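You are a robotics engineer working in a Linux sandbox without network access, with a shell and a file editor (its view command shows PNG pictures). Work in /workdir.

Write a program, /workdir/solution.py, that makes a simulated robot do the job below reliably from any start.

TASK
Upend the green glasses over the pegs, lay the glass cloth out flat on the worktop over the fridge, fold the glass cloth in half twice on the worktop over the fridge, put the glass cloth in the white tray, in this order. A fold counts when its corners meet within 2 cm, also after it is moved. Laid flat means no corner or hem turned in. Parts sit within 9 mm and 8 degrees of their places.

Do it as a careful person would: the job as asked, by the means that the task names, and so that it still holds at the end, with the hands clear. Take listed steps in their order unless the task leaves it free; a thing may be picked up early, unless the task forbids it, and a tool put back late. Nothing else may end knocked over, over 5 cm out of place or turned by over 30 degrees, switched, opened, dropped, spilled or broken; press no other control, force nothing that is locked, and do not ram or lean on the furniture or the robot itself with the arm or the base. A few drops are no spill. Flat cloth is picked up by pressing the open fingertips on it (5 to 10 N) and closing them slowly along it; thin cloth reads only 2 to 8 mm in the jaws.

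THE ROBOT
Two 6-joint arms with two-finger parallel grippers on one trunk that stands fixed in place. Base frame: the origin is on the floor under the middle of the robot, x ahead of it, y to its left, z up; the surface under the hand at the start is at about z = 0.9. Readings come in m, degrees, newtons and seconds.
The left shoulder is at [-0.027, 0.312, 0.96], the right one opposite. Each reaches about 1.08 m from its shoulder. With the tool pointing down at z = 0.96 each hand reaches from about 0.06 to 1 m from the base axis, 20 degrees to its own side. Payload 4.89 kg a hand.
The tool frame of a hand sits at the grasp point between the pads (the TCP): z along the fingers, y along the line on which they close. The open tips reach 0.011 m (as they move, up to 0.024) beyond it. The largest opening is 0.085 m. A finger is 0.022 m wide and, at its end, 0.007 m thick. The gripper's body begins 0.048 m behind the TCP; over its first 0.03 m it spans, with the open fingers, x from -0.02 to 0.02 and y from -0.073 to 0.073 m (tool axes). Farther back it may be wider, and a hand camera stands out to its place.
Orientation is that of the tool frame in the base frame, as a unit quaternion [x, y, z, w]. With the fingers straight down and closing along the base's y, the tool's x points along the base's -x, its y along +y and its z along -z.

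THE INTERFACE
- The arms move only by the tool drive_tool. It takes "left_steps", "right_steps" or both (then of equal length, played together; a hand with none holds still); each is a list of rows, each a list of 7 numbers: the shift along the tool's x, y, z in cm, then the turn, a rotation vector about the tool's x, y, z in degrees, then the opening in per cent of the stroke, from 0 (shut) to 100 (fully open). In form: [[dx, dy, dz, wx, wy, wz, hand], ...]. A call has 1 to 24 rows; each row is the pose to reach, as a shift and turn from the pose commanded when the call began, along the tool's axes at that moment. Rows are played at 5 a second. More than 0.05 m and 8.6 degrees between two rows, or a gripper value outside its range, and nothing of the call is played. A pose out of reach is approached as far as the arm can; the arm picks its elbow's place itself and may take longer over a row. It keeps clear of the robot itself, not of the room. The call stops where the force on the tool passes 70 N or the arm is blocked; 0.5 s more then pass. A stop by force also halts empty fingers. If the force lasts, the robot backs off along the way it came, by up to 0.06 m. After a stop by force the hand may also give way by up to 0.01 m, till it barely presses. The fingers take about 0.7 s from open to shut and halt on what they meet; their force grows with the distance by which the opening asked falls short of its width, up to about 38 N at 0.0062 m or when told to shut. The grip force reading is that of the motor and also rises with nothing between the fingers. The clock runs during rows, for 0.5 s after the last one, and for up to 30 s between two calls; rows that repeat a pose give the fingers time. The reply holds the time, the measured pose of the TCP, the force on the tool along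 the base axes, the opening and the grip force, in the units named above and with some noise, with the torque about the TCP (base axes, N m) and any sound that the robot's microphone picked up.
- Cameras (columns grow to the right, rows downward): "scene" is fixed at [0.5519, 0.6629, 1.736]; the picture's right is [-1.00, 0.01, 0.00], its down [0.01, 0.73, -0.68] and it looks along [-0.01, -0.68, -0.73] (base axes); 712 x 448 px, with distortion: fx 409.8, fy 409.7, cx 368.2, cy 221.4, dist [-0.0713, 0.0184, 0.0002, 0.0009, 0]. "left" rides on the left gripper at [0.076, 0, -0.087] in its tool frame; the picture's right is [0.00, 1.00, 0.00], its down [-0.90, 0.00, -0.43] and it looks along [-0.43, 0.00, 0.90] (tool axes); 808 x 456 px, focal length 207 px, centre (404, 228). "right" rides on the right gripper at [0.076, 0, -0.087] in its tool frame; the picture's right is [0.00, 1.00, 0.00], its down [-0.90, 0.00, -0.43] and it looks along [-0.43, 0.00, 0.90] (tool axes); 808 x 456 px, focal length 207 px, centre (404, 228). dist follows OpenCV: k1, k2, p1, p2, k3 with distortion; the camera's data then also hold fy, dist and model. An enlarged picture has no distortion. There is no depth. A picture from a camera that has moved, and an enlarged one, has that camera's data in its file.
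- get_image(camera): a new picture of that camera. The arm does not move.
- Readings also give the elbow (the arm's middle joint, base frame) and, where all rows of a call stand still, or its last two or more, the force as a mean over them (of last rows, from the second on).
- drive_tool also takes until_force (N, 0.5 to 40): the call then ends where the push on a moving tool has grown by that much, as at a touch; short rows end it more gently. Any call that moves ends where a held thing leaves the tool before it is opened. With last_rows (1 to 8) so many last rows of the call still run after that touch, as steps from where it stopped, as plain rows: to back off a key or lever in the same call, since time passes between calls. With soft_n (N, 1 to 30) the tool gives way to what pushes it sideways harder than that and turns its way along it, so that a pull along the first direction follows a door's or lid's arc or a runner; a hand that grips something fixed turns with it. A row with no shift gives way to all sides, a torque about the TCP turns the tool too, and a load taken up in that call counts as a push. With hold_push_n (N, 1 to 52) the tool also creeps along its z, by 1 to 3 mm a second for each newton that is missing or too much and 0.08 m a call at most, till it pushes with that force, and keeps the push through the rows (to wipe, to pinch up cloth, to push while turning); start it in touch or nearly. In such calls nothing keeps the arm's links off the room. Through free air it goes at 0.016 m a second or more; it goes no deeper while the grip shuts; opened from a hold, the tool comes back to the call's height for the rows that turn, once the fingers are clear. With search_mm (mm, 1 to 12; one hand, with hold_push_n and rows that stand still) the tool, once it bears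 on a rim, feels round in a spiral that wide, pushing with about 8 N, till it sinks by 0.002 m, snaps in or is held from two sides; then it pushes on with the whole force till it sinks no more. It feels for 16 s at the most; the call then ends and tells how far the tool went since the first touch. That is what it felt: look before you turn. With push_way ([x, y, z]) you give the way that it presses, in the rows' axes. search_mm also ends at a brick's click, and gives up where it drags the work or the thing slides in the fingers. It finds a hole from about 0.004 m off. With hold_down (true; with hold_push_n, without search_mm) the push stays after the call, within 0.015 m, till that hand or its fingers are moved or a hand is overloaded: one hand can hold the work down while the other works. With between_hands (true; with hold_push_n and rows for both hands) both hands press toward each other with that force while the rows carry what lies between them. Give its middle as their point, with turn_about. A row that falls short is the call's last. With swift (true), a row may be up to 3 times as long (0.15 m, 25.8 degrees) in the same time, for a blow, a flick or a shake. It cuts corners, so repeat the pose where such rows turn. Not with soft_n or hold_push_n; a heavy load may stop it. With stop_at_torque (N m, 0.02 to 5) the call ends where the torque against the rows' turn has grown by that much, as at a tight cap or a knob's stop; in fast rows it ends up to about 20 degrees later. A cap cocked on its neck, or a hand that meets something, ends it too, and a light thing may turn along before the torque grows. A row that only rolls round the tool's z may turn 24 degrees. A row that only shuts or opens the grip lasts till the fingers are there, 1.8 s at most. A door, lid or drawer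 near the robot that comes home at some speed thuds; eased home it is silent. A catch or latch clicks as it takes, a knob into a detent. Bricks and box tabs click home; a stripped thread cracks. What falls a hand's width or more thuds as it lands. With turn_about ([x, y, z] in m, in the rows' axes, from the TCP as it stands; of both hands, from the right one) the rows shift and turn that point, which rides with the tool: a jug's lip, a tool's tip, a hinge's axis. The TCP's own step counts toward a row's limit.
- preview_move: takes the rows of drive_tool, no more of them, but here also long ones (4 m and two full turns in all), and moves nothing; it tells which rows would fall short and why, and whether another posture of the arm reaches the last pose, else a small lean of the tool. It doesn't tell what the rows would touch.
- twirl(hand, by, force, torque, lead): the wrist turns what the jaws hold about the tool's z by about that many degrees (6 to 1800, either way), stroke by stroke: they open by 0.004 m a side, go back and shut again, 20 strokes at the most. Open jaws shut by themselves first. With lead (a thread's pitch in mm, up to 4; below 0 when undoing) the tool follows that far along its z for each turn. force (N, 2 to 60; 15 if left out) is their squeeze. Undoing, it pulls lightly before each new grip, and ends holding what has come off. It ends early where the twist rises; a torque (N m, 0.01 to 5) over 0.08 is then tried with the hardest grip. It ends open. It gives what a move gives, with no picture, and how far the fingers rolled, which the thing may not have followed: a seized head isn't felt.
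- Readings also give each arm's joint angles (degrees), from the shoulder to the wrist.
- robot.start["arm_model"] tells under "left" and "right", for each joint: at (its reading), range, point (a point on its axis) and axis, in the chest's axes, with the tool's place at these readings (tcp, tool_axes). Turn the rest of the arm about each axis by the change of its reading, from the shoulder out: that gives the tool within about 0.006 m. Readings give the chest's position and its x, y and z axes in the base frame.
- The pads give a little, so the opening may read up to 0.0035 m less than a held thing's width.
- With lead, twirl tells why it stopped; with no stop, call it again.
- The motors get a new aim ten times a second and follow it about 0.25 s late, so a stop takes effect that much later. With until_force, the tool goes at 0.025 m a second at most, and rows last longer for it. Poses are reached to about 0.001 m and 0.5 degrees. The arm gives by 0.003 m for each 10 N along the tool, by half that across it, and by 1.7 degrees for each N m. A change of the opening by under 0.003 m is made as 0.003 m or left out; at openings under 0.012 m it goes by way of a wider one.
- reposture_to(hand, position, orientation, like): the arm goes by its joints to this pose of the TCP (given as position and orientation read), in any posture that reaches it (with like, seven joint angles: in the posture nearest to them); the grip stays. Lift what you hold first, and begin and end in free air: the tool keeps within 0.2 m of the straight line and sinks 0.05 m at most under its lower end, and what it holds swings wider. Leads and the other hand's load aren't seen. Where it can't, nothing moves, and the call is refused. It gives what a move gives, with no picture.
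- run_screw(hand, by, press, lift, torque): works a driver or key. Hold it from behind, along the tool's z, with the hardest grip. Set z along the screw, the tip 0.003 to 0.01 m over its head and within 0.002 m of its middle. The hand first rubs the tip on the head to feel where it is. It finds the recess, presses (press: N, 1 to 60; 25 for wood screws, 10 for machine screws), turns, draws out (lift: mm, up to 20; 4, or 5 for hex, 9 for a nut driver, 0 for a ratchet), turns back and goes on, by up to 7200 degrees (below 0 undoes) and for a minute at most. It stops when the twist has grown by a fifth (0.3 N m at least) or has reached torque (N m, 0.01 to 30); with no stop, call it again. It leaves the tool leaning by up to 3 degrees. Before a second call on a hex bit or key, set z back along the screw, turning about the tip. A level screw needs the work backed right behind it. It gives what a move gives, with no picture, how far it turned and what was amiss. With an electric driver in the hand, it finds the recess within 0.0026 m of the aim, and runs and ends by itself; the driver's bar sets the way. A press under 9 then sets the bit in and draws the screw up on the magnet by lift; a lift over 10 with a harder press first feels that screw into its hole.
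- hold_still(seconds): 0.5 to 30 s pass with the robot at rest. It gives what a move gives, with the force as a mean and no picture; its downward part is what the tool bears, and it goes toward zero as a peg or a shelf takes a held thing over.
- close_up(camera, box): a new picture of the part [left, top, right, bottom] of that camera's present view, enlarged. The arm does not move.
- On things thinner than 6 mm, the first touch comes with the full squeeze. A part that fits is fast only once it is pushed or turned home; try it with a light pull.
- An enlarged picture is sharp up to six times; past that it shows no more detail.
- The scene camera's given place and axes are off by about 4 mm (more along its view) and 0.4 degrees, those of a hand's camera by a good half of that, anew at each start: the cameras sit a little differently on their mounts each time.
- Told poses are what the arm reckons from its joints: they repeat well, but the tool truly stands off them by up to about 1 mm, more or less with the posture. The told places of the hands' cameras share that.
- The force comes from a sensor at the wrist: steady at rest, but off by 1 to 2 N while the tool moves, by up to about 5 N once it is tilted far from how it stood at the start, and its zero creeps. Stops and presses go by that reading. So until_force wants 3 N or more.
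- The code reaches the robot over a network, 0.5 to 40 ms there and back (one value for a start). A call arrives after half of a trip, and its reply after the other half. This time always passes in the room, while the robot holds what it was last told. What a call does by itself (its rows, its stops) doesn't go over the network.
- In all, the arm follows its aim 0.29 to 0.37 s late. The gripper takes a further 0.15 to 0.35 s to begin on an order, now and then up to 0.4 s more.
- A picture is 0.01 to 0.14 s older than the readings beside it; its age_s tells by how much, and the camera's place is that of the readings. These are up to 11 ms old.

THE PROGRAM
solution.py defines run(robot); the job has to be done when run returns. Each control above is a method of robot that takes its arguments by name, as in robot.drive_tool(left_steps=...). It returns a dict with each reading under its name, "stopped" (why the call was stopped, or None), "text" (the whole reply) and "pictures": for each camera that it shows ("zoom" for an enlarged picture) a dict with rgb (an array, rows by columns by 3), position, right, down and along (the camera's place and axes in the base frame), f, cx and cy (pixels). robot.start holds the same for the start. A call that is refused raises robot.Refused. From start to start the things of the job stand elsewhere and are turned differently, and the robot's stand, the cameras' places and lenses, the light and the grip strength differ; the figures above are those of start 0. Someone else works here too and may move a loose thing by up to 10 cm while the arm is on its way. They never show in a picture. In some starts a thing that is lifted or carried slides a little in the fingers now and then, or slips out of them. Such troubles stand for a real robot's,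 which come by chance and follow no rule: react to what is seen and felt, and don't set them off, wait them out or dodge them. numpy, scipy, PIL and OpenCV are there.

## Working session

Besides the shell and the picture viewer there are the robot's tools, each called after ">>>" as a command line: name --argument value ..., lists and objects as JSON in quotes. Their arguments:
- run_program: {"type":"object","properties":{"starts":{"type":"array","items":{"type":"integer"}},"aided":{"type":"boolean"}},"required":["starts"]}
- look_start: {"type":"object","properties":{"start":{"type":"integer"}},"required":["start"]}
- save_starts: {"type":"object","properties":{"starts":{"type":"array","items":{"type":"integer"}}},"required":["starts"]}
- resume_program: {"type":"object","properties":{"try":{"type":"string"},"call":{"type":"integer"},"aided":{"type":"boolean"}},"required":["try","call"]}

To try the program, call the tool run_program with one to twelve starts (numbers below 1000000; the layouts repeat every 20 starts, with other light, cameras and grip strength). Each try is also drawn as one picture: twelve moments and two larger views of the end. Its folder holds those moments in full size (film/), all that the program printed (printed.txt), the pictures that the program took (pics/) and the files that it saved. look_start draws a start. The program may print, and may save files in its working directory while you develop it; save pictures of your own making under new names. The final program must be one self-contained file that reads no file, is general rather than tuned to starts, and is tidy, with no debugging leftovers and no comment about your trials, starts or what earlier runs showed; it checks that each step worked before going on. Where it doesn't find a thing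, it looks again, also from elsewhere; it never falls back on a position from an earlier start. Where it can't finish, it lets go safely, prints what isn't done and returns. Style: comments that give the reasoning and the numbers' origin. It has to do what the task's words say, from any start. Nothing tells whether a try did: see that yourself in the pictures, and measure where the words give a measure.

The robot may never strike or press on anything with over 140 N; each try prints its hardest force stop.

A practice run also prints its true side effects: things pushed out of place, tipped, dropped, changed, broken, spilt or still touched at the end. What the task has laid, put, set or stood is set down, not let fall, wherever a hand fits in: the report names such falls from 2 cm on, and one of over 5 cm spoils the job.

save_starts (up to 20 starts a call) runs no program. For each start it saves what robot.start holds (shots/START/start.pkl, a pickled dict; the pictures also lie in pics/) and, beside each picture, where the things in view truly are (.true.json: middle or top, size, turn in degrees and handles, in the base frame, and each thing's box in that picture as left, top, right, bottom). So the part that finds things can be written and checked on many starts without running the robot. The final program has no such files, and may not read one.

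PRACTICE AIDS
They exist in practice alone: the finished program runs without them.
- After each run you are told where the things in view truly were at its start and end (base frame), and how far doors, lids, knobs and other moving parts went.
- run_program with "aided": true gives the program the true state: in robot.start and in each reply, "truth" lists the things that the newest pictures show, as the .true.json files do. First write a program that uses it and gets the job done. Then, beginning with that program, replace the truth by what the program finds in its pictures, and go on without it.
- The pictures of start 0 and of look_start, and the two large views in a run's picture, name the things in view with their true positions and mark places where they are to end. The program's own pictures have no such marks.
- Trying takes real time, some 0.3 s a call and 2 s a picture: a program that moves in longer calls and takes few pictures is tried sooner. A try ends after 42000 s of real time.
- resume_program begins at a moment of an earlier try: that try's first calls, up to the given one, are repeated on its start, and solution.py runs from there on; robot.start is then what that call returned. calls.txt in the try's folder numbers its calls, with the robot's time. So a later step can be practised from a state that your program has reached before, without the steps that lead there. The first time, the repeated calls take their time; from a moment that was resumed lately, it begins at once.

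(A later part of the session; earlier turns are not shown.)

```bash
cd /workdir && cat src/d_glass.py
```

```text
# One hand cannot upend a glass between its neighbours and the wall. So the right hand lifts it by its
# top, the left one takes its middle here and rolls it over, and the right one takes it back by its foot.
# At this height the turning glass and both hands pass over any glass that still stands.
MEETING = Pose([0.55, -0.02, 1.125], down(-70, 52))
UPWARD = -MEETING.R[:, 0]
MEETING_AXES = np.array([MEETING.R[:, 1], np.cross(UPWARD, MEETING.R[:, 1]), UPWARD]).T
# From the first two places the right hand's camera sees every rim from nearly above, and the whole board.
# The other two are for a second look.
GLASS_LOOKOUTS = ((0.63, -0.19, 1.23), (0.73, -0.41, 1.21)), ((0.76, -0.2, 1.21), (0.57, -0.38, 1.23))
# Open worktop that both hands reach, for laying down a fallen glass; and where a hand waits while the other works.
CLEARING = np.array([0.52, 0.1])
WAITING = {"left": Pose([0.45, 0.42, 1.22], down()), "right": Pose([0.45, -0.42, 1.22], down())}
LEFT_WAY_IN = Pose([0.45, 0.2, 1.22], down(-30, 20))
# 10 mm under the glass's width gives the full squeeze, and little to undo if nothing is there.
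GRIP_OPENING = 0.038


def meeting(lean, off=0.0):
    """The right hand at the upper end of the glass whose middle is at the meeting place, or `off` it."""
    return Pose(MEETING.p + UPWARD * (GLASS_HEIGHT / 2 - GRIP_DEPTH + off), MEETING_AXES @ down(0, lean))


def rolled(degrees):
    return Pose(MEETING.p, MEETING.R @ spin(Z, -degrees))


def astride(xy, yaw):
    """The way down onto the middle of a lying glass; the fingertips end 4 mm over the worktop."""
    return [Pose(at(xy, z), down(yaw)) for z in (CARRY, TABLE + 0.11, TABLE + GLASS_RADIUS + 0.002)]


class GlassWork:
    """Upends the glasses over the pegs."""

    def __init__(self, body):
        self.body, self.board, self.lean, self.vacant = body, None, 0.0, HUB[:2]
        self.filled, self.standing, self.lying, self.missed, self.count = [], [], None, [], 0
        self.hub_joints = body.arms["right"].solve(stack([Pose(HUB, down())]), body.joints("right")[None])[0][0]

    @functools.cache
    def approaches(self, post, opening, leans=LEANS):
        return Approaches(self.body.arms["right"], self.hub_joints, post, post[2], opening, leans)

    @staticmethod
    def post(xy, level):
        """A glass as (x, y, top), rounded to 4 mm so that the ways worked out for it serve again after the next look."""
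        return (*np.round(xy / 0.004) * 0.004, level + GLASS_HEIGHT)

    def upended(self):
        return [self.post(self.board.peg(j), BOARD_TOP) for j in self.filled]

    def upright(self):
        return [self.post(xy, TABLE) for xy in self.standing] + self.upended()

    def holds(self, side):
        return GRIP_OPENING + 0.003 < self.body.width(side) < 2 * GLASS_RADIUS + 0.006

    def check_hold(self, side):
        if not self.holds(side):
            raise Trouble("the %s hand holds no glass" % side)

    def grip(self, side):
        self.body.jaws(4, **{side: GRIP_OPENING})
        self.check_hold(side)

    def survey(self):
        """Find the board and the glasses, and see that those put on the pegs are there."""
        body, pictures, self.lying = self.body, [], None
        body.opening["right"] = 0.0
        for lookouts in GLASS_LOOKOUTS:
            for lookout in sorted(lookouts, key=lambda lookout: norm(lookout - body.aim["right"].p)):
                body.go(right=Pose(lookout, down()))
                pictures.append(body.look("right", [144, 0, 664, 294]))
                dev_glass(body, "survey")  # dev
            self.board = find_board(pictures, self.board)
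            if self.board is not None:
                self.standing = find_glasses(pictures, self.board)
                self.filled = [j for j in self.filled if not seen_bare(pictures, self.board.peg(j))]
                self.count = max(self.count, len(self.standing) + len(self.filled))
                print("   seen", mm(self.board.middle), round(self.board.yaw, 1), *map(mm, self.standing), self.filled)  # dev
                if len(self.standing) + len(self.filled) >= len(PEG_STEPS):
                    return
        if self.board is None:
            raise Trouble("the peg board is not in sight")
        self.lying = find_lying(pictures, self.upright())
        self.count = max(self.count, len(self.upright()) + (self.lying is not None))

    def take(self, xy, yaw):
        """Lift a glass by its top, looking twice on the way down in case it has been moved."""
        body, R = self.body, down(yaw, self.lean)
        body.opening["right"] = TAKE_OPENING
        for height in (CARRY, TABLE + GLASS_HEIGHT + 0.05):
            body.go(right=Pose(at(xy, height), R))
            seen = find_rim(body.look("right"), xy)
            dev_glass(body, "hover")  # dev
            # If two surveys in a row find it at the same place, it is the near look that errs.
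            if seen is None and all(norm(xy - place) > 0.006 for place in self.missed):
                self.missed.append(xy)
                raise Trouble("the glass is no longer where it stood")
            # From low down a leaning hand sees the rim too flatly to place it better.
            xy = seen if height == CARRY and seen is not None else xy
        on = Pose(at(xy, TABLE + GLASS_HEIGHT - GRIP_DEPTH), R)
        if body.play(body.tracks({"right": [on]}, 0.01), until_force=6):
            raise Trouble("the fingers met something above the glass")
        self.grip("right")
        body.go(right=[on.shifted(0.02 * Z), Pose(at(xy, CARRY), R), Pose(HUB, down(0, self.lean))])
        self.check_hold("right")

    def turn_over(self, new_lean):
        body, lean = self.body, self.lean
        body.go(right=[meeting(lean, 0.03), meeting(lean)])
        body.go(step=0.025, left=MEETING)
        self.grip("left")
        body.jaws(right=TAKE_OPENING)
        body.go(right=[meeting(lean, 0.09), meeting(new_lean, 0.09)])
        body.go(turn=15, left=[rolled(90), rolled(180)])
        self.take_over(180, new_lean)

    def take_over(self, roll, lean):
        """The right hand takes the glass by its foot from the left one."""
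        body = self.body
        self.check_hold("left")
        body.look("right"); dev_glass(body, "rolled")  # dev
        body.go(step=0.02, right=meeting(lean))
        self.grip("right")
        self.lean = lean
        body.jaws(left=TAKE_OPENING)
        body.go(left=rolled(roll).back(0.12))
        body.go(turn=15, left=[rolled(roll / 2).back(0.12), MEETING.back(0.12)])
        body.go(right=meeting(lean, 0.03))

    def lay_down(self, side, yaw):
        """Lay a glass that is held by its middle in the clearing."""
        body, way = self.body, astride(CLEARING, yaw)
        body.go(**{side: way[:2]})
        body.play(body.tracks({side: [way[2].shifted(-0.004 * Z)]}, 0.005), until_force=5)
        body.jaws(**{side: TAKE_OPENING})
        body.go(**{side: way[0]})

    def pick_up(self):
        """Take a fallen glass by its middle; False if neither hand has room there.

        The left hand then holds it as it does in turning one over. What only the right hand reaches is laid out for it.
        """
        body, (xy, foot) = self.body, self.lying
        posts = self.upright() + [(*self.board.peg(j), PEG_TOP) for j in range(len(PEG_STEPS))]
        for (side, usual), flip in itertools.product((("left", 20), ("right", -20)), (0, 180)):
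            yaw, other = wrapped(foot + flip), SIDES[side == "left"]
            ways = {side: [body.aim[side], Pose(at(xy, CARRY), down(usual)), *astride(xy, yaw)], other: [WAITING[other]]}
            if abs(yaw - usual) < 130 and body.room(ways, LEAVE_OPENING, posts) > 0.003:
                break
        else:
            return False
        say("   picks up with", side, mm(xy), round(foot))  # dev
        body.opening.update(left=TAKE_OPENING, right=TAKE_OPENING)
        body.go(**{other: WAITING[other]})
        body.opening[side] = LEAVE_OPENING + 0.004
        body.go(**{side: ways[side][1:4]})
        seen = find_lying([body.look(side)], self.upright())
        dev_glass(body, "astride")  # dev
        if seen is None or norm(seen[0] - xy) > 0.02:
            raise Trouble("the fallen glass has rolled away")
        # From close by, the glass's place across its axis is known best; the jaws square it up.
        way = astride(xy + cross(heading(yaw), seen[0] - xy) * heading(yaw + 90)[:2], yaw)
        body.go(**{side: way[1]})
        body.play(body.tracks({side: way[2:]}, 0.01), until_force=6)
        if body.fingertips(side)[2] > TABLE + 0.02:
            raise Trouble("the fingers met something beside the fallen glass")
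        self.grip(side)
        body.go(**{side: [way[0], Pose(at(xy, CARRY), down(usual))]})
        self.check_hold(side)
        if side == "right":
            self.lay_down(side, usual)
            body.go(right=Pose(HUB, down()))
            body.go(left=[LEFT_WAY_IN, MEETING.back(0.12)])
            return True
        free = [j for j in range(len(PEG_STEPS)) if j not in self.filled]
        (*_, lean), peg = max((self.approaches(self.post(self.board.peg(j), BOARD_TOP), LEAVE_OPENING).best(self.upright()), j) for j in free)
        body.go(left=[rolled(90).back(0.06), rolled(flip).back(0.06), rolled(flip)])
        body.go(right=[Pose(HUB + (0, -0.1, 0.05), down(0, lean)), meeting(lean, 0.09)])
        self.take_over(flip, lean)
        self.put(peg)
        return True

    def hover(self, xy, level):
        """Carry the held glass over a place, with the hand turned so that it will have room down there."""
        yaw = self.approaches(self.post(xy, level), LEAVE_OPENING, (self.lean,)).best(self.upright())[2]
        self.body.go(right=Pose(at(xy, CARRY), down(yaw, self.lean)))
        self.check_hold("right")

    def set_down(self, level, leeway=0.03):
        """Lower the held glass till it touches; let go only if it then stands on this level.

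        It may have slid up to 3 cm in the fingers; a touch above that is a peg's head.
        """
        body, over, seat = self.body, self.body.aim["right"], level + GLASS_HEIGHT - GRIP_DEPTH
        touched = body.play(body.tracks({"right": [Pose(at(over.p, seat - 0.03), over.R)]}, 0.005), until_force=5)
        print("   seat", round(1000 * (body.pose("right").p[2] - seat)), body.force("right"), bool(touched))  # dev
        self.check_hold("right")
        stands = bool(touched) and body.pose("right").p[2] < seat + leeway
        if stands:
            body.jaws(right=LEAVE_OPENING)
        body.go(right=over)
        return stands

    def put(self, peg):
        """Set the glass over a peg, looking on the way in case the board has been moved."""
        body = self.body
        for _ in range(4):
            body.go(right=Pose(HUB, down(0, self.lean)))
            board, pictures = self.board, [body.look("right")]
            dev_glass(body, "hub")  # dev
            self.hover(board.peg(peg), BOARD_TOP)
            self.board = find_board(pictures + [body.look("right")], board)
            dev_glass(body, "over peg")  # dev
            if self.board is board and self.set_down(BOARD_TOP):
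                self.filled.append(peg)
                return
        raise Trouble("the glass does not go over its peg")

    def recover(self):
        """After a mishap: get both hands clear, and put a glass that is still held back on the worktop."""
        body = self.body
        body.note(body.robot.hold_still(seconds=0.5))
        held = [side for side in SIDES if body.opening[side] == GRIP_OPENING and self.holds(side)]
        if "right" not in held:
            body.jaws(right=TAKE_OPENING)
            body.go(right=Pose(at(body.aim["right"].p, CARRY), body.aim["right"].R))
            body.go(right=WAITING["right"])
        if held == ["left"]:
            body.go(left=Pose(at(body.aim["left"].p, CARRY), body.aim["left"].R))
            self.lay_down("left", 20)
        body.jaws(left=TAKE_OPENING)
        if norm(body.aim["left"].p - MEETING.p) < 0.1:
            body.go(left=body.aim["left"].back(0.12))
        body.go(left=[Pose(at(body.aim["left"].p, max(CARRY, body.aim["left"].p[2])), body.aim["left"].R),
                      rolled(90).back(0.12), MEETING.back(0.12)])
        if "right" in held:
            body.go(right=[Pose(at(body.aim["right"].p, CARRY), body.aim["right"].R), Pose(HUB, down(0, self.lean))])
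            self.hover(self.vacant, TABLE)
            if not self.set_down(TABLE, GLASS_HEIGHT / 2):
                raise Trouble("the glass cannot be set down")

    def upend_one(self):
        free = [j for j in range(len(PEG_STEPS)) if j not in self.filled]
        glasses = [self.post(xy, TABLE) for xy in self.standing]
        pegs = [self.post(self.board.peg(j), BOARD_TOP) for j in free]
        takes = [self.approaches(post, TAKE_OPENING) for post in glasses]
        puts = [self.approaches(post, LEAVE_OPENING) for post in pegs]
        i, j = plan_order(takes, puts, glasses, pegs, self.upended())
        others = glasses[:i] + glasses[i + 1:] + self.upended()
        (_, gap, yaw, lean), new_lean = takes[i].best(others), puts[j].best(others)[3]
        print("glass", mm(self.standing[i]), round(gap, 3), yaw, lean, "peg", free[j], np.array(puts[j].best(others)[1:]))  # dev
        self.vacant, self.lean = self.standing.pop(i), lean
        self.take(self.vacant, yaw)
        self.turn_over(new_lean)
        self.put(free[j])

    def upend_all(self):
        body = self.body
        body.opening["left"] = TAKE_OPENING
        body.go(left=[LEFT_WAY_IN, MEETING.back(0.12)])
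        for _ in range(20):
            self.survey()
            if len(self.filled) == len(PEG_STEPS):
                break
            try:
                if self.lying is not None and self.pick_up():
                    continue
                if not self.standing:
                    break
                self.upend_one()
            except Trouble as trouble:
                say("glass:", str(trouble)[:60])  # dev
                self.recover()
        if not self.filled or len(self.filled) < min(self.count, len(PEG_STEPS)):
            raise Trouble("%d of %d glasses are on the pegs" % (len(self.filled), self.count))
        body.go(left=[LEFT_WAY_IN, LOOKOUTS["left"]])
```

```bash
cd /workdir && sed -n 1,340p src/e_cloth.py
```

```text
# The cloth, measured flat; and where it is worked on: on the worktop over the fridge (x 0.32 to 0.82,
# y -0.24 to 0.36), as far from the peg board's side as the reach of both hands allows.
CLOTH_LENGTH, CLOTH_WIDTH = 0.44, 0.32
HANGING = np.array([0.5, 0.06, 0.36])
WORKTOP = Map((FRONT_EDGE, 0.83), (-0.58, 0.39))
LOOKOUTS = {"left": Pose([0.57, 0.21, 1.26], down()), "right": Pose([0.56, -0.23, 1.25], down())}
OVER_TRAY = Pose([0.47, -0.45, 1.15], down())
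ASIDE = Pose([0.45, -0.3, 1.2], down(45))
SURVEY_BOXES = {"left": [104, 0, 604, 282], "right": [204, 0, 704, 282]}

# Two ways to take a corner, as (the hand's turn against the diagonal, depth along it, opening).
# Closed along the diagonal, the jaws raise a pleat from which the cloth hangs smooth, and which they can
# draw out again on the bare worktop. Closed across it, they fold the corner into a little fin and take
# all its layers; the tip stays at the fingers' edge, where it can be placed on other cloth.
PLEAT, BUNCH, PINCH_PUSH = (90, 0.042, 0.052), (0, 0.026, 0.066), 7
VARIANT = {}  # dev
# Empty jaws read 0. A fresh pinch under 1.4 mm has only the hem's rim and will not last.
HOLDS_CLOTH, GOOD_PINCH = 0.0002, 0.0014
# By the number of layers: how far a hem is made to jut over the worktop's edge for a finger to get under
# it (one layer droops soonest; several never end quite flush), and how far behind it a red line runs.
OVERHANG, RED_LINE = {1: 0.016, 2: 0.019, 4: 0.023}, {1: 0.04, 2: 0.06, 4: None}
# Shut jaws read 0.7 mm and 0.85 mm for each layer; less than this means that some are missing.
THINNEST = {1: 0.001, 2: 0.002, 4: 0.003}
DOUBLED = 0.00215
# The jaws take it 4 mm off that edge and 22 mm inside its corners, pointing 35 degrees forward: more,
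# and the elbows fold up.
GRIP_X, GRIP_INSIDE, SCOOP_TILT = FRONT_EDGE - 0.004, 0.022, 35
# Pressed with 9 N, the cloth follows the fingers to within 3 mm.
SHOVE_PUSH, SHOVE_LAG = 9, {1: 0.0, 2: 0.003, 4: 0.003}
# The hands' way round a fold sets where its crease forms. With this much added to its height the upper
# corners land on the lower ones; the hands stop short of there by the slack that runs out when they let go.
BEND, RUN_ON = {1: 0.005, 2: 0.017}, {1: 0.011, 2: 0.025}
SIGNS = {"left": 1, "right": -1}


class Hem:
    """Two hands that hold the ends of an edge and move as one.

    `line` is the heading from the right hand to the left one, `twists` are the hands' yaws against it.
    """

    def __init__(self, grips, twists, leans=None):
        across = grips["left"] - grips["right"]
        self.middle, self.half = (grips["left"] + grips["right"]) / 2, norm(across) / 2
        self.line = 90 + wrapped(bearing(across) - 90)
        self.twists, self.leans = twists, leans or dict.fromkeys(SIDES, 0.0)

    def poses(self, middle, height, line=90.0, tilt=0.0, half=None):
        """Both hands, with their fingertips this high over the worktop; `tilt` leans them forward for reach."""
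        return {side: fingertips_at(at(middle, TABLE + height) + sign * (half or self.half) * heading(line),
                                    spin(Y, -tilt) @ down(line + self.twists[side], self.leans[side]))
                for side, sign in zip(SIDES, (1, -1))}


def by_side(stations):
    return {side: [station[side] for station in stations] for side in stations[0]}


def lower_finger_at(place, R, opening):
    """The pose that puts the tip of a tilted hand's lower pad there."""
    return fingertips_at(place + opening / 2 * R[:, 1] * np.sign(R[2, 1]), R, opening)


class ClothWork:
    """Spreads the cloth, folds it twice and lays it in the tray."""

    def __init__(self, body, tray, posts):
        self.body, self.tray, self.posts = body, tray, posts
        self.last_held, self.tried = [], []
        self.layers, self.short_end, self.facing = 1, -1, False
        # What was done to it last; the ironings in all, and since it was last draped.
        self.just, self.ironings, self.ironed = None, 0, 0
        self.pulled, self.slant, self.reversals, self.kinked = 0, 0.0, 0, False

    # Looking

    def withdraw(self):
        """Both hands to their lookouts, each turning the way round that leaves the most room."""
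        body, options = self.body, []
        for turns in itertools.product((0, 180), repeat=2):
            ways = {}
            for side, turn in zip(SIDES, turns):
                raised = body.aim[side].shifted(max(0.0, TABLE + 0.14 - body.aim[side].p[2]) * Z)
                halfway = raised.toward(LOOKOUTS[side], 0.5)
                ways[side] = [raised, Pose(halfway.p, spin(Z, turn) @ halfway.R), LOOKOUTS[side]]
            options.append((min(body.room(ways, 0.03, self.posts), 0.01) - sum(turns) * 1e-5, len(options), ways))
        body.opening.update(left=0.0, right=0.0)
        body.go(**max(options)[2])

    def survey(self):
        """Look at the worktop with both hands' cameras, if need be from other places; None if no cloth is seen on it."""
        body = self.body
        self.withdraw()
        if any(map(self.holds, SIDES)):
            raise Trouble("the cloth has caught on a finger")
        for shift in ((0, 0, 0), (0.1, -0.1, 0), (-0.08, -0.16, -0.03)):
            if any(shift):
                body.go(**{side: LOOKOUTS[side].shifted(shift) for side in SIDES})
            pictures = [body.look(side, SURVEY_BOXES[side]) for side in SIDES]
            self.tray = find_tray(pictures[1:], self.tray)
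            if self.tray is None:
                continue
            outline = pale_outline(pictures, WORKTOP, self.tray.covers(WORKTOP.xy, 0.035))
            if outline is not None:
                dev_sheet(body, Sheet(outline, pictures))  # dev
                return Sheet(outline, pictures)
        return None

    def curls_up(self, sheet):
        """Whether a near corner stands up by more than three times the 4 mm that the cameras' errors make."""
        return sheet.curl([sheet.pictures[0], self.body.look("right", [364, 0, 808, 250])]) > 0.012

    def sharpened(self, corner, pictures, reach):
        """The corner with its tip as near pictures show it, or None if it is not within reach of its old place."""
        area = Map.around(corner.p + 0.02 * corner.inward, reach + 0.05)
        outline = pale_outline(pictures, area, self.tray.covers(area.xy, 0.012))
        if outline is None:
            return None
        seen = outline[np.argmin(outline @ corner.inward + (np.linalg.norm(outline - corner.p, axis=1) > reach))]
        print("   tip", mm(corner.p), mm(seen))  # dev
        return corner.moved(seen) if norm(seen - corner.p) < reach - 0.003 else None

    # Gripping

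    @staticmethod
    def approach(corner, yaw, grip):
        """Two places to look at a corner from, far enough apart to tell glare from cloth, and the way down on it."""
        _, depth, opening = grip
        return [fingertips_at(at(corner.p + inside * corner.inward, TABLE + height), down(yaw), opening)
                for inside, height in ((depth - 0.05, 0.14), (depth + 0.006, 0.085), (depth, 0.025), (depth, 0.006))]

    def pinch(self, corners, yaws, grip):
        """Look at the corners from close by, then press the open fingers down and close them slowly."""
        body = self.body
        self.tried += [corner.p for corner in corners.values()]
        for wider in (0, 0.012, 0.006):
            # Cloth that slid under the fingers rises more readily between wider ones.
            wide = (grip[0], grip[1] + wider / 2, grip[2] + wider)
            opening = wide[2]
            pictures = {side: [] for side in corners}
            body.opening.update(dict.fromkeys(corners, opening))
            for station in (0, 1):
                body.go(**{side: self.approach(corner, yaws[side], wide)[station] for side, corner in corners.items()})
                for side in corners:
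                    pictures[side].insert(0, body.look(side))
            seen = {side: self.sharpened(corner, pictures[side], 0.04) for side, corner in corners.items()}
            if None in seen.values():
                raise Trouble("a corner of the cloth is not where it was")
            corners = seen
            body.go(**{side: self.approach(corner, yaws[side], wide)[2:] for side, corner in corners.items()})
            self.work_jaws(corners, [opening] * 4 + [*np.arange(opening - 0.006, 0.011, -0.006), 0, 0], PINCH_PUSH)
            dev(body, "pinched")  # dev
            corners = {side: corner for side, corner in corners.items() if body.width(side) < GOOD_PINCH}
            if not corners:
                return
            self.work_jaws(corners, np.linspace(0.012, opening, 6), 3)
            body.go(**{side: body.aim[side].shifted(0.06 * Z) for side in corners})
        raise Trouble("the fingers do not catch the cloth")

    def hopeless(self, corner):
        """Whether two tries at this place have come to nothing."""
        return sum(norm(corner.p - place) < 0.015 for place in self.tried) >= 2

    def work_jaws(self, sides, openings, push=None):
        """Move the jaws while the fingertips stay at their height, or keep pressing with `push`."""
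        body = self.body
        tracks = {side: [(body.aim[side].back(tip(opening) - tip(body.opening[side])), opening) for opening in openings]
                  for side in sides}
        stopped = body.play(tracks, **({"hold_push_n": push} if push else {}))
        if stopped:
            raise Trouble(stopped)

    def holds(self, side):
        return self.body.opening[side] == 0 and HOLDS_CLOTH < self.body.width(side) < 0.025

    def check_hold(self):
        if not all(map(self.holds, SIDES)):
            raise Trouble("the cloth is not in the fingers")

    def carry(self, stations, step=0.03):
        self.body.go(step=step, **by_side(stations))
        self.check_hold()

    def stretch(self, hem, middle, height, longest, tilt=0.0):
        """Part the hands till the edge pulls; ease it by the 3 mm that each hand runs on after that."""
        body = self.body
        body.play(body.tracks(by_side([hem.poses(middle, height, tilt=tilt, half=longest / 2)]), 0.0022), until_force=3)
        self.check_hold()
        hem.half = norm(body.fingertips("left") - body.fingertips("right")) / 2 - 0.003
        print("   span", round(2 * hem.half, 3), body.force("left"), body.force("right"))  # dev

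    def let_go(self, opening=0.045):
        self.work_jaws(SIDES, [*np.linspace(0.012, opening, 4), opening, opening])
        self.body.go(step=0.025, **{side: self.body.aim[side].shifted(0.07 * Z) for side in SIDES})

    # Laying out flat

    def slide(self, sheet):
        """Press on the heap and draw it toward the worktop's middle: the corners that trail behind come open.

        The fingers press a little behind its middle, so as to take the whole of it along. Beyond about
        0.24 m, half the cloth's diagonal, the corners would be drawn together again.
        """
        body, shift = self.body, np.array([0.49, 0.04]) - sheet.middle
        way, far = unit(shift), min(norm(shift), 0.24)
        start = sheet.middle - 0.036 * way + (0.05, 0)
        R = down(90 + wrapped(2 * (bearing(way) - 90)) / 2)
        body.opening["right"] = STROKE
        body.go(left=WAITING["left"],
                right=[fingertips_at(at(start, TABLE + up), R, STROKE) for up in (0.17, 0.025)])
        lengths = [0] * 7 + [*np.linspace(0.02, far, 12), far]
        body.play({"right": [(body.aim["right"].shifted(length * at(way, 0)), STROKE) for length in lengths]}, hold_push_n=3)

    def plan_hold(self, pairs, grip):
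        """Of the ways to take a pair of corners, hang the cloth from them and drape it, the best one that has room.

        pairs holds (merit, a, b), where a's first edge leads to b.
        """
        options = []
        for (merit, a, b), left_holds_a, flips in itertools.product(pairs, (True, False), itertools.product((0, 180), repeat=2)):
            turn = abs(wrapped(bearing(a.p - b.p) + (-90 if left_holds_a else 90)))
            if turn < 120:
                # With its camera outside the corner a hand sees the tip best.
                options.append((merit - sum(flips) / 900 - turn / 400, a, b, left_holds_a, flips))
        for _, a, b, left_holds_a, flips in sorted(options, key=lambda option: -option[0]):
            corners = dict(zip(SIDES, (a, b) if left_holds_a else (b, a)))
            yaws = {side: wrapped(corners[side].heading + grip[0] + flip) for side, flip in zip(SIDES, flips)}
            hem = Hem({side: corner.p + grip[1] * corner.inward for side, corner in corners.items()}, {})
            if hem.half < 0.09:
                continue
            for side, corner, back in zip(SIDES, corners.values(), (180, 0)):
                hem.twists[side] = yaws[side] - hem.line - wrapped(corner.edge(corner is a) + back - hem.line)
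            rise = [hem.poses(hem.middle + share * (HANGING[:2] - hem.middle), up * HANGING[2], hem.line + turn * (90 - hem.line))
                    for share, up, turn in ((0, 0.17, 0), (0.5, 0.45, 0.1), (0.8, 0.72, 0.55), (1, 1, 1))]
            onward = by_side(rise + self.draping(hem, 0.175)[::3])
            ways = {side: self.approach(corners[side], yaws[side], grip)[::3] + onward[side] for side in SIDES}
            room = self.body.room(ways, grip[2], self.posts)
            if room > 0.012 and self.body.in_reach(ways, grip[2]):
                print("   option", left_holds_a, flips, round(hem.line), round(room, 3))  # dev
                return corners, yaws, hem, rise
        return None

    def open_pairs(self, sheet):
        """Pairs of open corners with their merits; those that seem to share an edge come first."""
        pairs = []
        for a, b in itertools.permutations([c for c in sheet.corners if c.free > 0.03 and not self.hopeless(c)], 2):
            way = unit(b.p - a.p)
            facing = heading(a.edge(True))[:2] @ way - heading(b.edge(False))[:2] @ way
            # Neighbours are mirror images of each other. A long edge leaves less to hang, and what
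            # is still amiss lies along the edge that was not held last.
            near = norm(b.p - a.p) < 0.025 + (CLOTH_LENGTH if a.long_first else CLOTH_WIDTH)
            apart = not (near and facing > (1.85 if a.long_first == b.long_first else -0.5))
            again = sum(norm(corner.p - place) < 0.08 for corner in (a, b) for place in self.last_held)
            pairs.append((facing + a.long_first + 40 * min(a.free, b.free, 0.06) - 0.7 * again - 10 * apart, a, b))
        return pairs

    def far_ends(self, sheet):
        """Pairs of spurs far apart. Hung from any two corners, even opposite ones, the cloth bares the other two."""
        spurs = [spur for spur in sheet.spurs() if not self.hopeless(spur)]
        worth = {spur: 4 * (spur.free - 0.03) + 0.2 * any(norm(spur.p - corner.p) < 0.02 for corner in sheet.corners)
                 - 0.15 * any(norm(spur.p - place) < 0.08 for place in self.last_held) for spur in spurs}
        return [(10 * (norm(b.p - a.p) + worth[a] + worth[b]), a, b) for a, b in itertools.combinations(spurs, 2)
                if norm(b.p - a.p) + worth[a] + worth[b] > 0.25]

    @staticmethod
    def draping(hem, half):
        """The way on which the hanging cloth is laid toward the robot; the span tells which edge is held.

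        A hem that lands curled under stays so, for cloth clings to cloth; so it is first drawn along
        while it barely touches, and then laid down at 45 degrees.
        """
        start, y, drop, lean = (0.69, HANGING[1], CLOTH_WIDTH, 20) if half > 0.15 else (0.73, 0.1, CLOTH_LENGTH, 42)
        return [hem.poses((x, y), up, tilt=tilt, half=half) for x, up, tilt in (
            (start, drop, lean), (start - 0.1, drop - 0.08, lean / 2), (0.395, 0.05, 0), (0.35, 0.008, 0))]

    def spread(self, pairs, grip):
        """Hang the cloth from two corners and drape it over the worktop. False if no pair has room."""
        plan = self.plan_hold(pairs, grip)
        if plan is None:
            return False
        corners, yaws, hem, rise = plan
        self.pinch(corners, yaws, grip)
        self.carry(rise)
        self.stretch(hem, HANGING[:2], HANGING[2], 0.5)
        dev(self.body, "hang")  # dev
        self.carry(self.draping(hem, hem.half))
        dev(self.body, "laid")  # dev
        self.last_held = [self.body.fingertips(side)[:2] for side in SIDES]
        self.let_go()
        return True

    @staticmethod
    def trail(side, yaw):
        """The ways on which one hand draws the hanging cloth out along the worktop, while the other keeps aside."""
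        sign, other = SIGNS[side], SIDES[side == "left"]
        R = down(wrapped(180 * round((yaw + 90 * sign) / 180) - 90 * sign))
        return {side: [fingertips_at(at(xy, TABLE + height), R) for xy, height in (((0.45, -0.08 * sign), 0.4), ((0.5, 0.29 * sign), 0.007))],
                other: [WAITING[other]]}

    def lay_trail(self, side):
        ways = self.trail(side, bearing(-self.body.aim[side].R[:, 0]))
        self.body.go(**{other: way for other, way in ways.items() if other != side})
        self.body.go(**{side: ways[side]})
        self.last_held = [self.body.fingertips(side)[:2]]
        self.work_jaws([side], np.linspace(0.012, 0.045, 5))

    def draw_out(self, sheet):
        """Lift a heap by one spur and trail it out: what hangs lowest is always a corner."""
        for spur, side, flip in itertools.product(sheet.spurs(), SIDES, (0, 180)):
            yaw = wrapped(spur.heading + flip)
            ways, lift = self.trail(side, yaw), fingertips_at(at(spur.p, TABLE + 0.15), down(yaw))
            ways[side][:0] = self.approach(spur, yaw, BUNCH)[::3] + [lift]
            if not self.hopeless(spur) and self.body.room(ways, BUNCH[2], self.posts) > 0.012:
                self.body.go(**{other: way for other, way in ways.items() if other != side})
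                self.pinch({side: spur}, {side: yaw}, BUNCH)
                self.body.go(**{side: lift})
                return self.lay_trail(side)
        self.slide(sheet)

    def put_down(self):
        """After a mishap: lay down whatever the hands still hold, and let go."""
        body = self.body
        body.note(body.robot.hold_still(seconds=0.5))
        holding = [side for side in SIDES if self.holds(side)]
        if any(body.fingertips(side)[2] > TABLE + 0.03 or body.fingertips(side)[1] < -0.33 for side in holding):
            middle = np.mean([body.fingertips(side) for side in SIDES], 0)
            shifts = max(0.0, TABLE + 0.3 - middle[2]) * Z, np.array([0.5, 0.03, TABLE + 0.33]) - middle
            body.play(body.tracks({side: [body.aim[side].shifted(shift) for shift in shifts] for side in SIDES}))
            body.jaws(**{side: 0.03 for side in SIDES if side != holding[0]})
            self.lay_trail(holding[0])
        body.jaws(**{side: max(body.opening[side], 0.03) for side in SIDES})

    def draw_in(self, sheet):
        """Draw cloth that hangs over the front edge back onto the worktop, by its far end: pushed, it would ruck up."""
        place = sheet.far_hold()
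        side = "left" if place[1] > 0 else "right"
        self.shove({side: (place, -90 * SIGNS[side])}, place, [(place + (0.06, 0), 0)])
```

```bash
cd /workdir && sed -n 341,700p src/e_cloth.py
```

```text
    def iron(self, sheet):
        """Press by the far hem, push all the rest over the front edge and draw it back.

        Pleats and turned-in corners drop open as they hang. The hands press throughout: on its own, a
        cloth that overhangs by half slides off.
        """
        far = {"left": sheet.ends[3].p, "right": sheet.ends[2].p}
        x, y = (0.67, HANGING[1]) if norm(far["left"] - far["right"]) > 0.35 else (0.78, 0.1)
        self.shove_hem(far, -0.08, [(FRONT_EDGE + 0.145, y)] * 2 + [(x, y)])
        self.just, self.ironings, self.ironed = "ironed", self.ironings + 1, self.ironed + 1

    def pull_square(self, sheet):
        """Draw the shorter diagonal out. The weave keeps a slant, and a slanted cloth's corners cannot all meet.

        The first 4 mm of a pull only make the cloth taut; then each millimetre of slant takes 0.65 mm.
        """
        self.slant = self.slant or sheet.slant()
        ends = (sheet.ends[0], sheet.ends[2]) if sheet.slant() > 0 else (sheet.ends[3], sheet.ends[1])
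        pull = (0.004 + 0.65 * min(abs(sheet.slant()), 0.02)) / 2 * at(unit(ends[0].p - ends[1].p), 0)
        self.press({side: (end.p + 0.075 * end.inward, sheet.yaw - 90 * SIGNS[side]) for side, end in zip(SIDES, ends)})
        self.rub({side: [self.body.aim[side].shifted(sign * share * pull) for share in np.minimum(np.arange(1, 10) / 6, 1)]
                  for side, sign in SIGNS.items()})
        self.lift_off(SIDES)

    def flatten(self, sheet):
        """One step toward a cloth that lies flat with a long hem in front."""
        self.pulled, self.slant = 0, 0.0
        if sheet.middle[1] < -0.15 or sheet.outline[:, 1].min() < -0.33:
            self.slide(sheet)
        elif self.just == "draped" and sheet.share > 0.5:
            self.iron(sheet)
        elif sheet.overhangs:
            self.draw_in(sheet)
        elif sheet.share > 0.86 and self.ironed < 3:
            # Each ironing leaves out the far hem, so the cloth is turned by two quarters before the next.
            if sheet.width > sheet.depth and self.just != "ironed":
                self.iron(sheet)
            else:
                self.turn(sheet, -90, 0.1)
        elif self.spread(self.open_pairs(sheet), PLEAT) or self.spread(self.far_ends(sheet), BUNCH):
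            # A large flap under the cloth is only freed by hanging it afresh.
            self.just, self.ironed = "draped", 0
        else:
            self.draw_out(sheet)

    # Shoving

    def press(self, presses):
        """Let the open hands sink on the cloth till they bear on it; presses holds each one's place and yaw."""
        body = self.body
        body.opening.update(dict.fromkeys(presses, STROKE))
        body.go(**{side: [fingertips_at(at(xy, TABLE + up), down(yaw), STROKE) for up in (0.07, 0.014)]
                   for side, (xy, yaw) in presses.items()})
        for _ in range(3):
            self.work_jaws(presses, [STROKE] * 6, SHOVE_PUSH)
            if all(body.force(side)[2] > SHOVE_PUSH / 2 for side in presses):
                return
        raise Trouble("the fingers do not reach the cloth")

    def rub(self, ways):
        stopped = self.body.play({side: [(pose, STROKE) for pose in way] for side, way in ways.items()}, hold_push_n=SHOVE_PUSH)
        if stopped:
            raise Trouble(stopped)

    def lift_off(self, sides):
        dev(self.body, "shoved")  # dev
        self.body.go(**{side: self.body.aim[side].shifted(0.07 * Z) for side in sides})

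    def shove(self, presses, pivot, way):
        """Press open fingertips on the cloth and slide it: its layers cling together better than to the wood.

        `way` lists where the cloth's point `pivot` goes, and its turn there.
        """
        def hands(place, turn):
            R = spin(Z, turn)
            return {side: fingertips_at(at(place, self.body.fingertips(side)[2]) + R @ at(xy - pivot, 0), R @ down(yaw), STROKE)
                    for side, (xy, yaw) in presses.items()}

        self.press(presses)
        steps = [np.r_[pivot, 0.0]]
        for place, turn in way:
            change = np.r_[place, turn] - steps[-1]
            count = math.ceil(max(norm(change[:2]) / 0.012, abs(change[2]) / (10 - 2.5 * len(presses)), 2))
            steps += list(steps[-1] + np.linspace(0, change, count + 1)[1:])
        for part in np.array_split(steps[1:] + steps[-1:], math.ceil(len(steps) / 24)):
            self.rub(by_side([hands(step[:2], step[2]) for step in part]))
        self.lift_off(presses)

    def shove_hem(self, ends, ahead, goals):
        """Press this far ahead of a hem, which runs from ends["right"] to ends["left"]; slide its middle to the goals, square."""
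        middle, across = (ends["left"] + ends["right"]) / 2, ends["left"] - ends["right"]
        line, half = bearing(across), norm(across) / 2
        inside = middle + ahead * heading(line - 90)[:2]
        if half > 0.13:
            presses = {side: (inside + sign * (half - 0.06) * unit(across), line + 90 + 90 * sign) for side, sign in SIGNS.items()}
        else:
            presses = {"left": (inside, line - 90)}
            self.body.go(right=ASIDE)
        self.shove(presses, middle, [(goal, wrapped(90 - line)) for goal in goals])

    def jut(self, ends, goal, leans, line):
        """Shove the near hem's middle to the goal, over the worktop's edge; gives its ends, and the cameras' errors along x."""
        body, half = self.body, norm(ends["left"] - ends["right"]) / 2
        for _ in range(3):
            way = goal - (ends["left"] + ends["right"]) / 2
            self.shove_hem(ends, 0.09, [goal + SHOVE_LAG[self.layers] * unit(way)])
            body.go(**{side: fingertips_at(at((FRONT_EDGE + 0.005, goal[1] + sign * (half - GRIP_INSIDE)), TABLE + 0.08),
                                           down(-90 * sign, max(leans[side], 0)), STROKE) for side, sign in SIGNS.items()})
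            seen = {side: find_overhang(body.look(side, [204, 60, 604, 286]), goal + (0, sign * half), sign, line)
                    for side, sign in SIGNS.items()}
            if None in seen.values():
                raise Trouble("the hem does not lie over the worktop's edge")
            ends, errors = [{side: seen[side][i] for side in SIDES} for i in (0, 1)]
            dev(body, f"edge {mm(errors.values())} {mm(ends['left'])} {mm(ends['right'])}")  # dev
            if all(-0.008 < x < 0.005 and abs(abs(y) - half) < 0.02 for x, y in (end - goal for end in ends.values())):
                break
        return ends, errors

    # Folding

    def scoop(self, ends, leans):
        """Take the jutting hem by its faces at both ends; None if the jaws have missed a layer."""
        body = self.body
        grips = {side: np.array([GRIP_X, ends[side][1] - sign * GRIP_INSIDE]) for side, sign in SIGNS.items()}
        hem = Hem(grips, {"left": -180, "right": 0}, leans)
        axes = {side: pose.R for side, pose in hem.poses(hem.middle, 0, tilt=SCOOP_TILT).items()}
        # A drooping corner would be tucked in from below, so a wide hem is lifted farther in and followed outward.
        inward = 0.045 if hem.half > 0.15 else 0.0

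        def fingers(back, up, inside=0.0, opening=STROKE):
            return {side: lower_finger_at(at(grips[side] - (back, sign * inside), TABLE + up), axes[side], opening)
                    for side, sign in SIGNS.items()}

        # The lower fingers sink in front of the hem, go under it and lift it.
        body.go(**by_side([fingers(0.035, 0.025, inward), fingers(0.035, -0.01, inward)]))
        body.go(step=0.012, **by_side([fingers(0.025, -0.031, inward), fingers(0.002, -0.031, inward)]))
        body.go(step=0.006, **by_side([fingers(0.001, 0, inward), fingers(0.001, 0), fingers(0, 0.004)]))
        openings = [*np.arange(STROKE - 0.008, 0.012, -0.008), 0, 0, 0]
        body.play({side: [(fingers(0, 0.004, 0, opening)[side], opening) for opening in openings] for side in SIDES})
        dev(body, "scooped")  # dev
        if min(map(body.width, SIDES)) > THINNEST[self.layers]:
            return hem
        self.slip_out(0.05, (-0.03, 0, 0))
        return None

    def take_hem(self, sheet, y, leans):
        """Shove the near hem over the worktop's edge at y, take it and draw it taut; also gives what `jut` gives."""
        ends, line = sheet.near_ends(), RED_LINE[self.layers] and sheet.red_line(RED_LINE[self.layers])
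        print("   line", line)  # dev
        for more in (0, 0.005, 0.01):
            self.body.opening.update(left=STROKE, right=STROKE)
            ends, errors = self.jut(ends, np.array([FRONT_EDGE - OVERHANG[self.layers] - more, y]), leans, line)
            hem = self.scoop(ends, leans)
            if hem:
                self.carry([hem.poses(hem.middle + (0.015, 0), 0.04, tilt=20)], 0.02)
                self.stretch(hem, hem.middle + (0.015, 0), 0.04, 2 * hem.half + 0.06, 20)
                return hem, ends, errors
        raise Trouble("the jaws do not get all the cloth's layers")

    def slip_out(self, opening, by):
        """Open with the lower finger at rest, and draw the fingers out from under the hem: `by` is ahead, outward and up."""
        body = self.body
        lower = {side: body.aim[side].back(-tip(0)) for side in SIDES}
        body.play({side: [(lower_finger_at(pose.p, pose.R, opening), opening)] * 3 for side, pose in lower.items()})
        body.go(step=0.008, **{side: body.aim[side].shifted(np.multiply(by, (1, sign, 1))) for side, sign in SIGNS.items()})
        body.go(**{side: body.aim[side].shifted(0.08 * Z) for side in SIDES})

    def fold(self, sheet):
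        """Bring the near hem over the top onto the far one."""
        body, layers, width, half = self.body, self.layers, sheet.width, sheet.depth / 2
        # A wide hem has to lie about the robot's middle, for the elbows' sake.
        leans = dict.fromkeys(SIDES, -8 if width > 0.35 else 0 if width > 0.2 else 12)
        hem, ends, errors = self.take_hem(sheet, 0.085 - 0.16 * width, leans)
        if layers == 1 and self.reversals < 2 and max(map(body.width, SIDES)) > DOUBLED:
            self.ironed, self.kinked = 0, True
            self.slip_out(0.05, (-0.03, 0, 0))
            raise Trouble("a corner is doubled over in the jaws")
        # The hands go round the crease-to-be, each on a spoke as long as the upper half that is not in its
        # jaws. With the crease drawn back to x = 0.37, they end in reach.
        crease, line = np.array([0.37, hem.middle[1]]), 90.0
        spokes = {side: half + BEND[layers] - (GRIP_X - ends[side][0]) for side in SIDES}

        def over(ahead, up, tilt, short=0.0, height=0.0):
            forward = heading(line - 90)
            return {side: pose.shifted(spokes[side] * (ahead * forward + up * Z) - short * forward)
                    for side, pose in hem.poses(crease, height, line, tilt).items()}

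        self.carry([over(-0.78, 0.49, 5)], 0.015)
        dev(body, "drawn")  # dev
        self.carry([over(-0.38, 0.735, 8), over(0.04, 1, 0)], 0.02)
        lying = {}
        for side, sign in SIGNS.items():
            guess = Corner(crease + (0.93 * half, sign * width / 2), -135 * sign)
            lying[side] = self.sharpened(guess, [body.look_at(side, guess.p)], 0.06) or self.sharpened(guess, [body.look(side)], 0.1)
        if None in lying.values():
            raise Trouble("the far corners are not in sight")
        left, right = [lying[side].p - (errors[side], 0) for side in SIDES]
        line, across = bearing(left - right), unit(left - right)
        if layers == 1:
            # The weave keeps some 7 mm of slant. Chasing it in full would twist the lower half round; left as it
            # is, it makes the upper layer short at one end, which the second fold makes up for.
            aside = (left + right - 2 * crease) / 2 @ across
            self.short_end = 1 if self.slant + aside > 0 else -1
            aside = -0.4 * aside - 0.003 * self.short_end
        else:
            # The loose corners show where the side is; at the other side the first crease's roll blurs it.
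            aside = self.short_end * (norm(left - right) / 2 - GRIP_INSIDE - hem.half + 0.002)
        print("   aside", round(1000 * aside), self.short_end)  # dev
        crease = (left + right) / 2 - half * heading(line - 90)[:2] + aside * across
        dev(body, "apex")  # dev
        short = RUN_ON[layers]
        self.carry([over(0.32, 0.7, -15), over(1, 0, -35, short + 0.005, 0.04)], 0.02)
        # The first crease is a roll up to 15 mm high; a finger that brushes it drags the layers along.
        low, roll = over(1, 0, -45, short, 0.009 + 0.003 * layers), SIDES[self.short_end > 0]
        self.carry([{**low, roll: low[roll].shifted(0.012 * (layers - 1) * Z)}], 0.01)
        dev(body, "down")  # dev
        self.slip_out(0.024, (0.012, 0.038, 0.008))
        dev(body, "released")  # dev

    def turn(self, sheet, degrees, y):
        """Turn the cloth on the worktop, by a quarter or a half, so that it ends square and clear of the front edge."""
        half, axis = max(sheet.sides) / 2, sheet.yaw + (90 if sheet.width > sheet.depth else 0)
        self.just = "turned"
        if half > 0.14:
            # The left hand takes the end that is on the left before the turn, or will be after it.
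            arm = (half - 0.065) * heading(axis if sheet.width > sheet.depth else axis + 180)[:2]
            presses = {side: (sheet.middle + sign * arm, axis - 180 * (degrees > 0)) for side, sign in SIGNS.items()}
        else:
            presses = {"left": (sheet.middle, axis - 90)}
            self.body.go(right=ASIDE)
        self.shove(presses, sheet.middle, [((max(FRONT_EDGE + half + 0.025, 0.45), y), degrees - sheet.yaw)])

    # Into the tray

    def put_in_tray(self, sheet):
        """Carry the packet by the edge with its loose corners, and lay it in from the tray's far end.

        The wall is right beside the tray, so both hands lean away from it.
        """
        body, free = self.body, max(sheet.sides) - 0.019
        hem = self.take_hem(sheet, -0.06, {"left": 24, "right": 0})[0]

        def over(ahead, up, tilt):
            place = self.tray.middle + (ahead - free / 2 + 0.019, 0.004) @ self.tray.axes
            return hem.poses(place, up, 90 + self.tray.yaw, tilt)

        self.carry([hem.poses(hem.middle + (0.05, 0), 0.13, tilt=15), hem.poses(hem.middle + (0.15, -0.03), free + 0.06, tilt=15)])
        dev(body, "hanging")  # dev
        hem.leans = {"left": 40, "right": -27}
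        self.carry([hem.poses((0.52, -0.27), free + 0.06, tilt=25)])
        self.tray = find_tray([body.look("right")], self.tray)
        print("   tray", mm(self.tray.middle))  # dev
        self.carry([over(free + 0.012, free + 0.055, 35)])
        dev(body, "over")  # dev
        self.carry([over(free + 0.012, free + 0.02, 35), over(0.68 * free, 0.7 * free, 35), over(0.06, 0.06, 25)], 0.02)
        dev(body, "sinking")  # dev
        # Drawn along low down for the last 2 cm, it ends where the hands do, wherever it touched down.
        self.carry([over(0.024, 0.022, 20), over(0.001, 0.016, 20)], 0.01)
        dev(body, "laid")  # dev
        self.slip_out(0.03, (-0.018, 0, 0.016))
        body.go(left=[body.aim["left"].shifted([0, 0.2, 0.1]), Pose([0.45, 0.15, 1.2], down())])
        body.go(right=Pose([0.5, -0.4, 1.15], down(60)))
        dev(body, "end")  # dev

    def lies_in_tray(self):
        self.body.go(right=OVER_TRAY)
        picture = self.body.look("right", [164, 20, 644, 291])
        self.tray = find_tray([picture], self.tray)
        return self.tray is not None and cloth_in(self.tray, picture)

    def step(self, sheet):
        """Do the next thing that the cloth's state calls for; True once it lies in the tray."""
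        wide = sheet.width > sheet.depth
        if self.layers > 1 and sheet.overhangs:
            self.draw_in(sheet)
        elif self.layers > 1 and not sheet.is_folded(self.layers):
            say("fold spoilt", self.layers, mm(sheet.sides), round(sheet.area / 0.1408, 3))  # dev
            self.layers, self.ironed, self.facing = 1, 0, False
        elif self.layers == 1 and not (wide and sheet.is_flat(self.ironings)):
            self.flatten(sheet)
        elif self.layers == 1 and not self.pulled and self.reversals < 2 and (self.kinked or self.curls_up(sheet)):
            # A kinked corner flops over when it is scooped up; under the fold it does no harm.
            say("   reversed")  # dev
            self.reversals, self.kinked, self.ironed = self.reversals + 1, False, 0
            self.turn(sheet, -90, 0.1)
        elif self.layers == 1 and self.pulled < 2 and abs(sheet.slant()) > 0.005:
            self.pulled += 1
            self.pull_square(sheet)
        elif self.layers == 2 and wide:
            # The end where the upper layer is short comes to the front: inside the bend that layer gains 9 mm.
            self.turn(sheet, 90 * self.short_end, 0.06 + 0.02 * (self.short_end > 0))
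        elif self.layers < 4:
            print("== fold%d" % self.layers)  # dev
            self.fold(sheet)
            self.layers *= 2
        elif wide or not self.facing:
            print("== tray")  # dev
            # The loose corners lie at the far side after the fold.
            self.turn(sheet, 90 if wide else 180, -0.03)
            self.facing = True
        else:
            self.put_in_tray(sheet)
            return self.lies_in_tray()
        return False

    def finish(self):
        """Look and act in turns till the cloth lies in the tray; an undisturbed job takes about twelve of them."""
        for _ in range(VARIANT.get("turns", 60)):
            try:
                sheet = self.survey()
                if sheet is None:
                    break
                if self.step(sheet):
                    return
            except Trouble as trouble:
                say("   mishap", str(trouble)[:50], round(self.body.last["time"]))  # dev
                self.put_down()
        else:
            raise Trouble("the cloth does not come right")
        if self.layers < 4 or not self.lies_in_tray():
            raise Trouble("the cloth or the tray is not in sight")
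```

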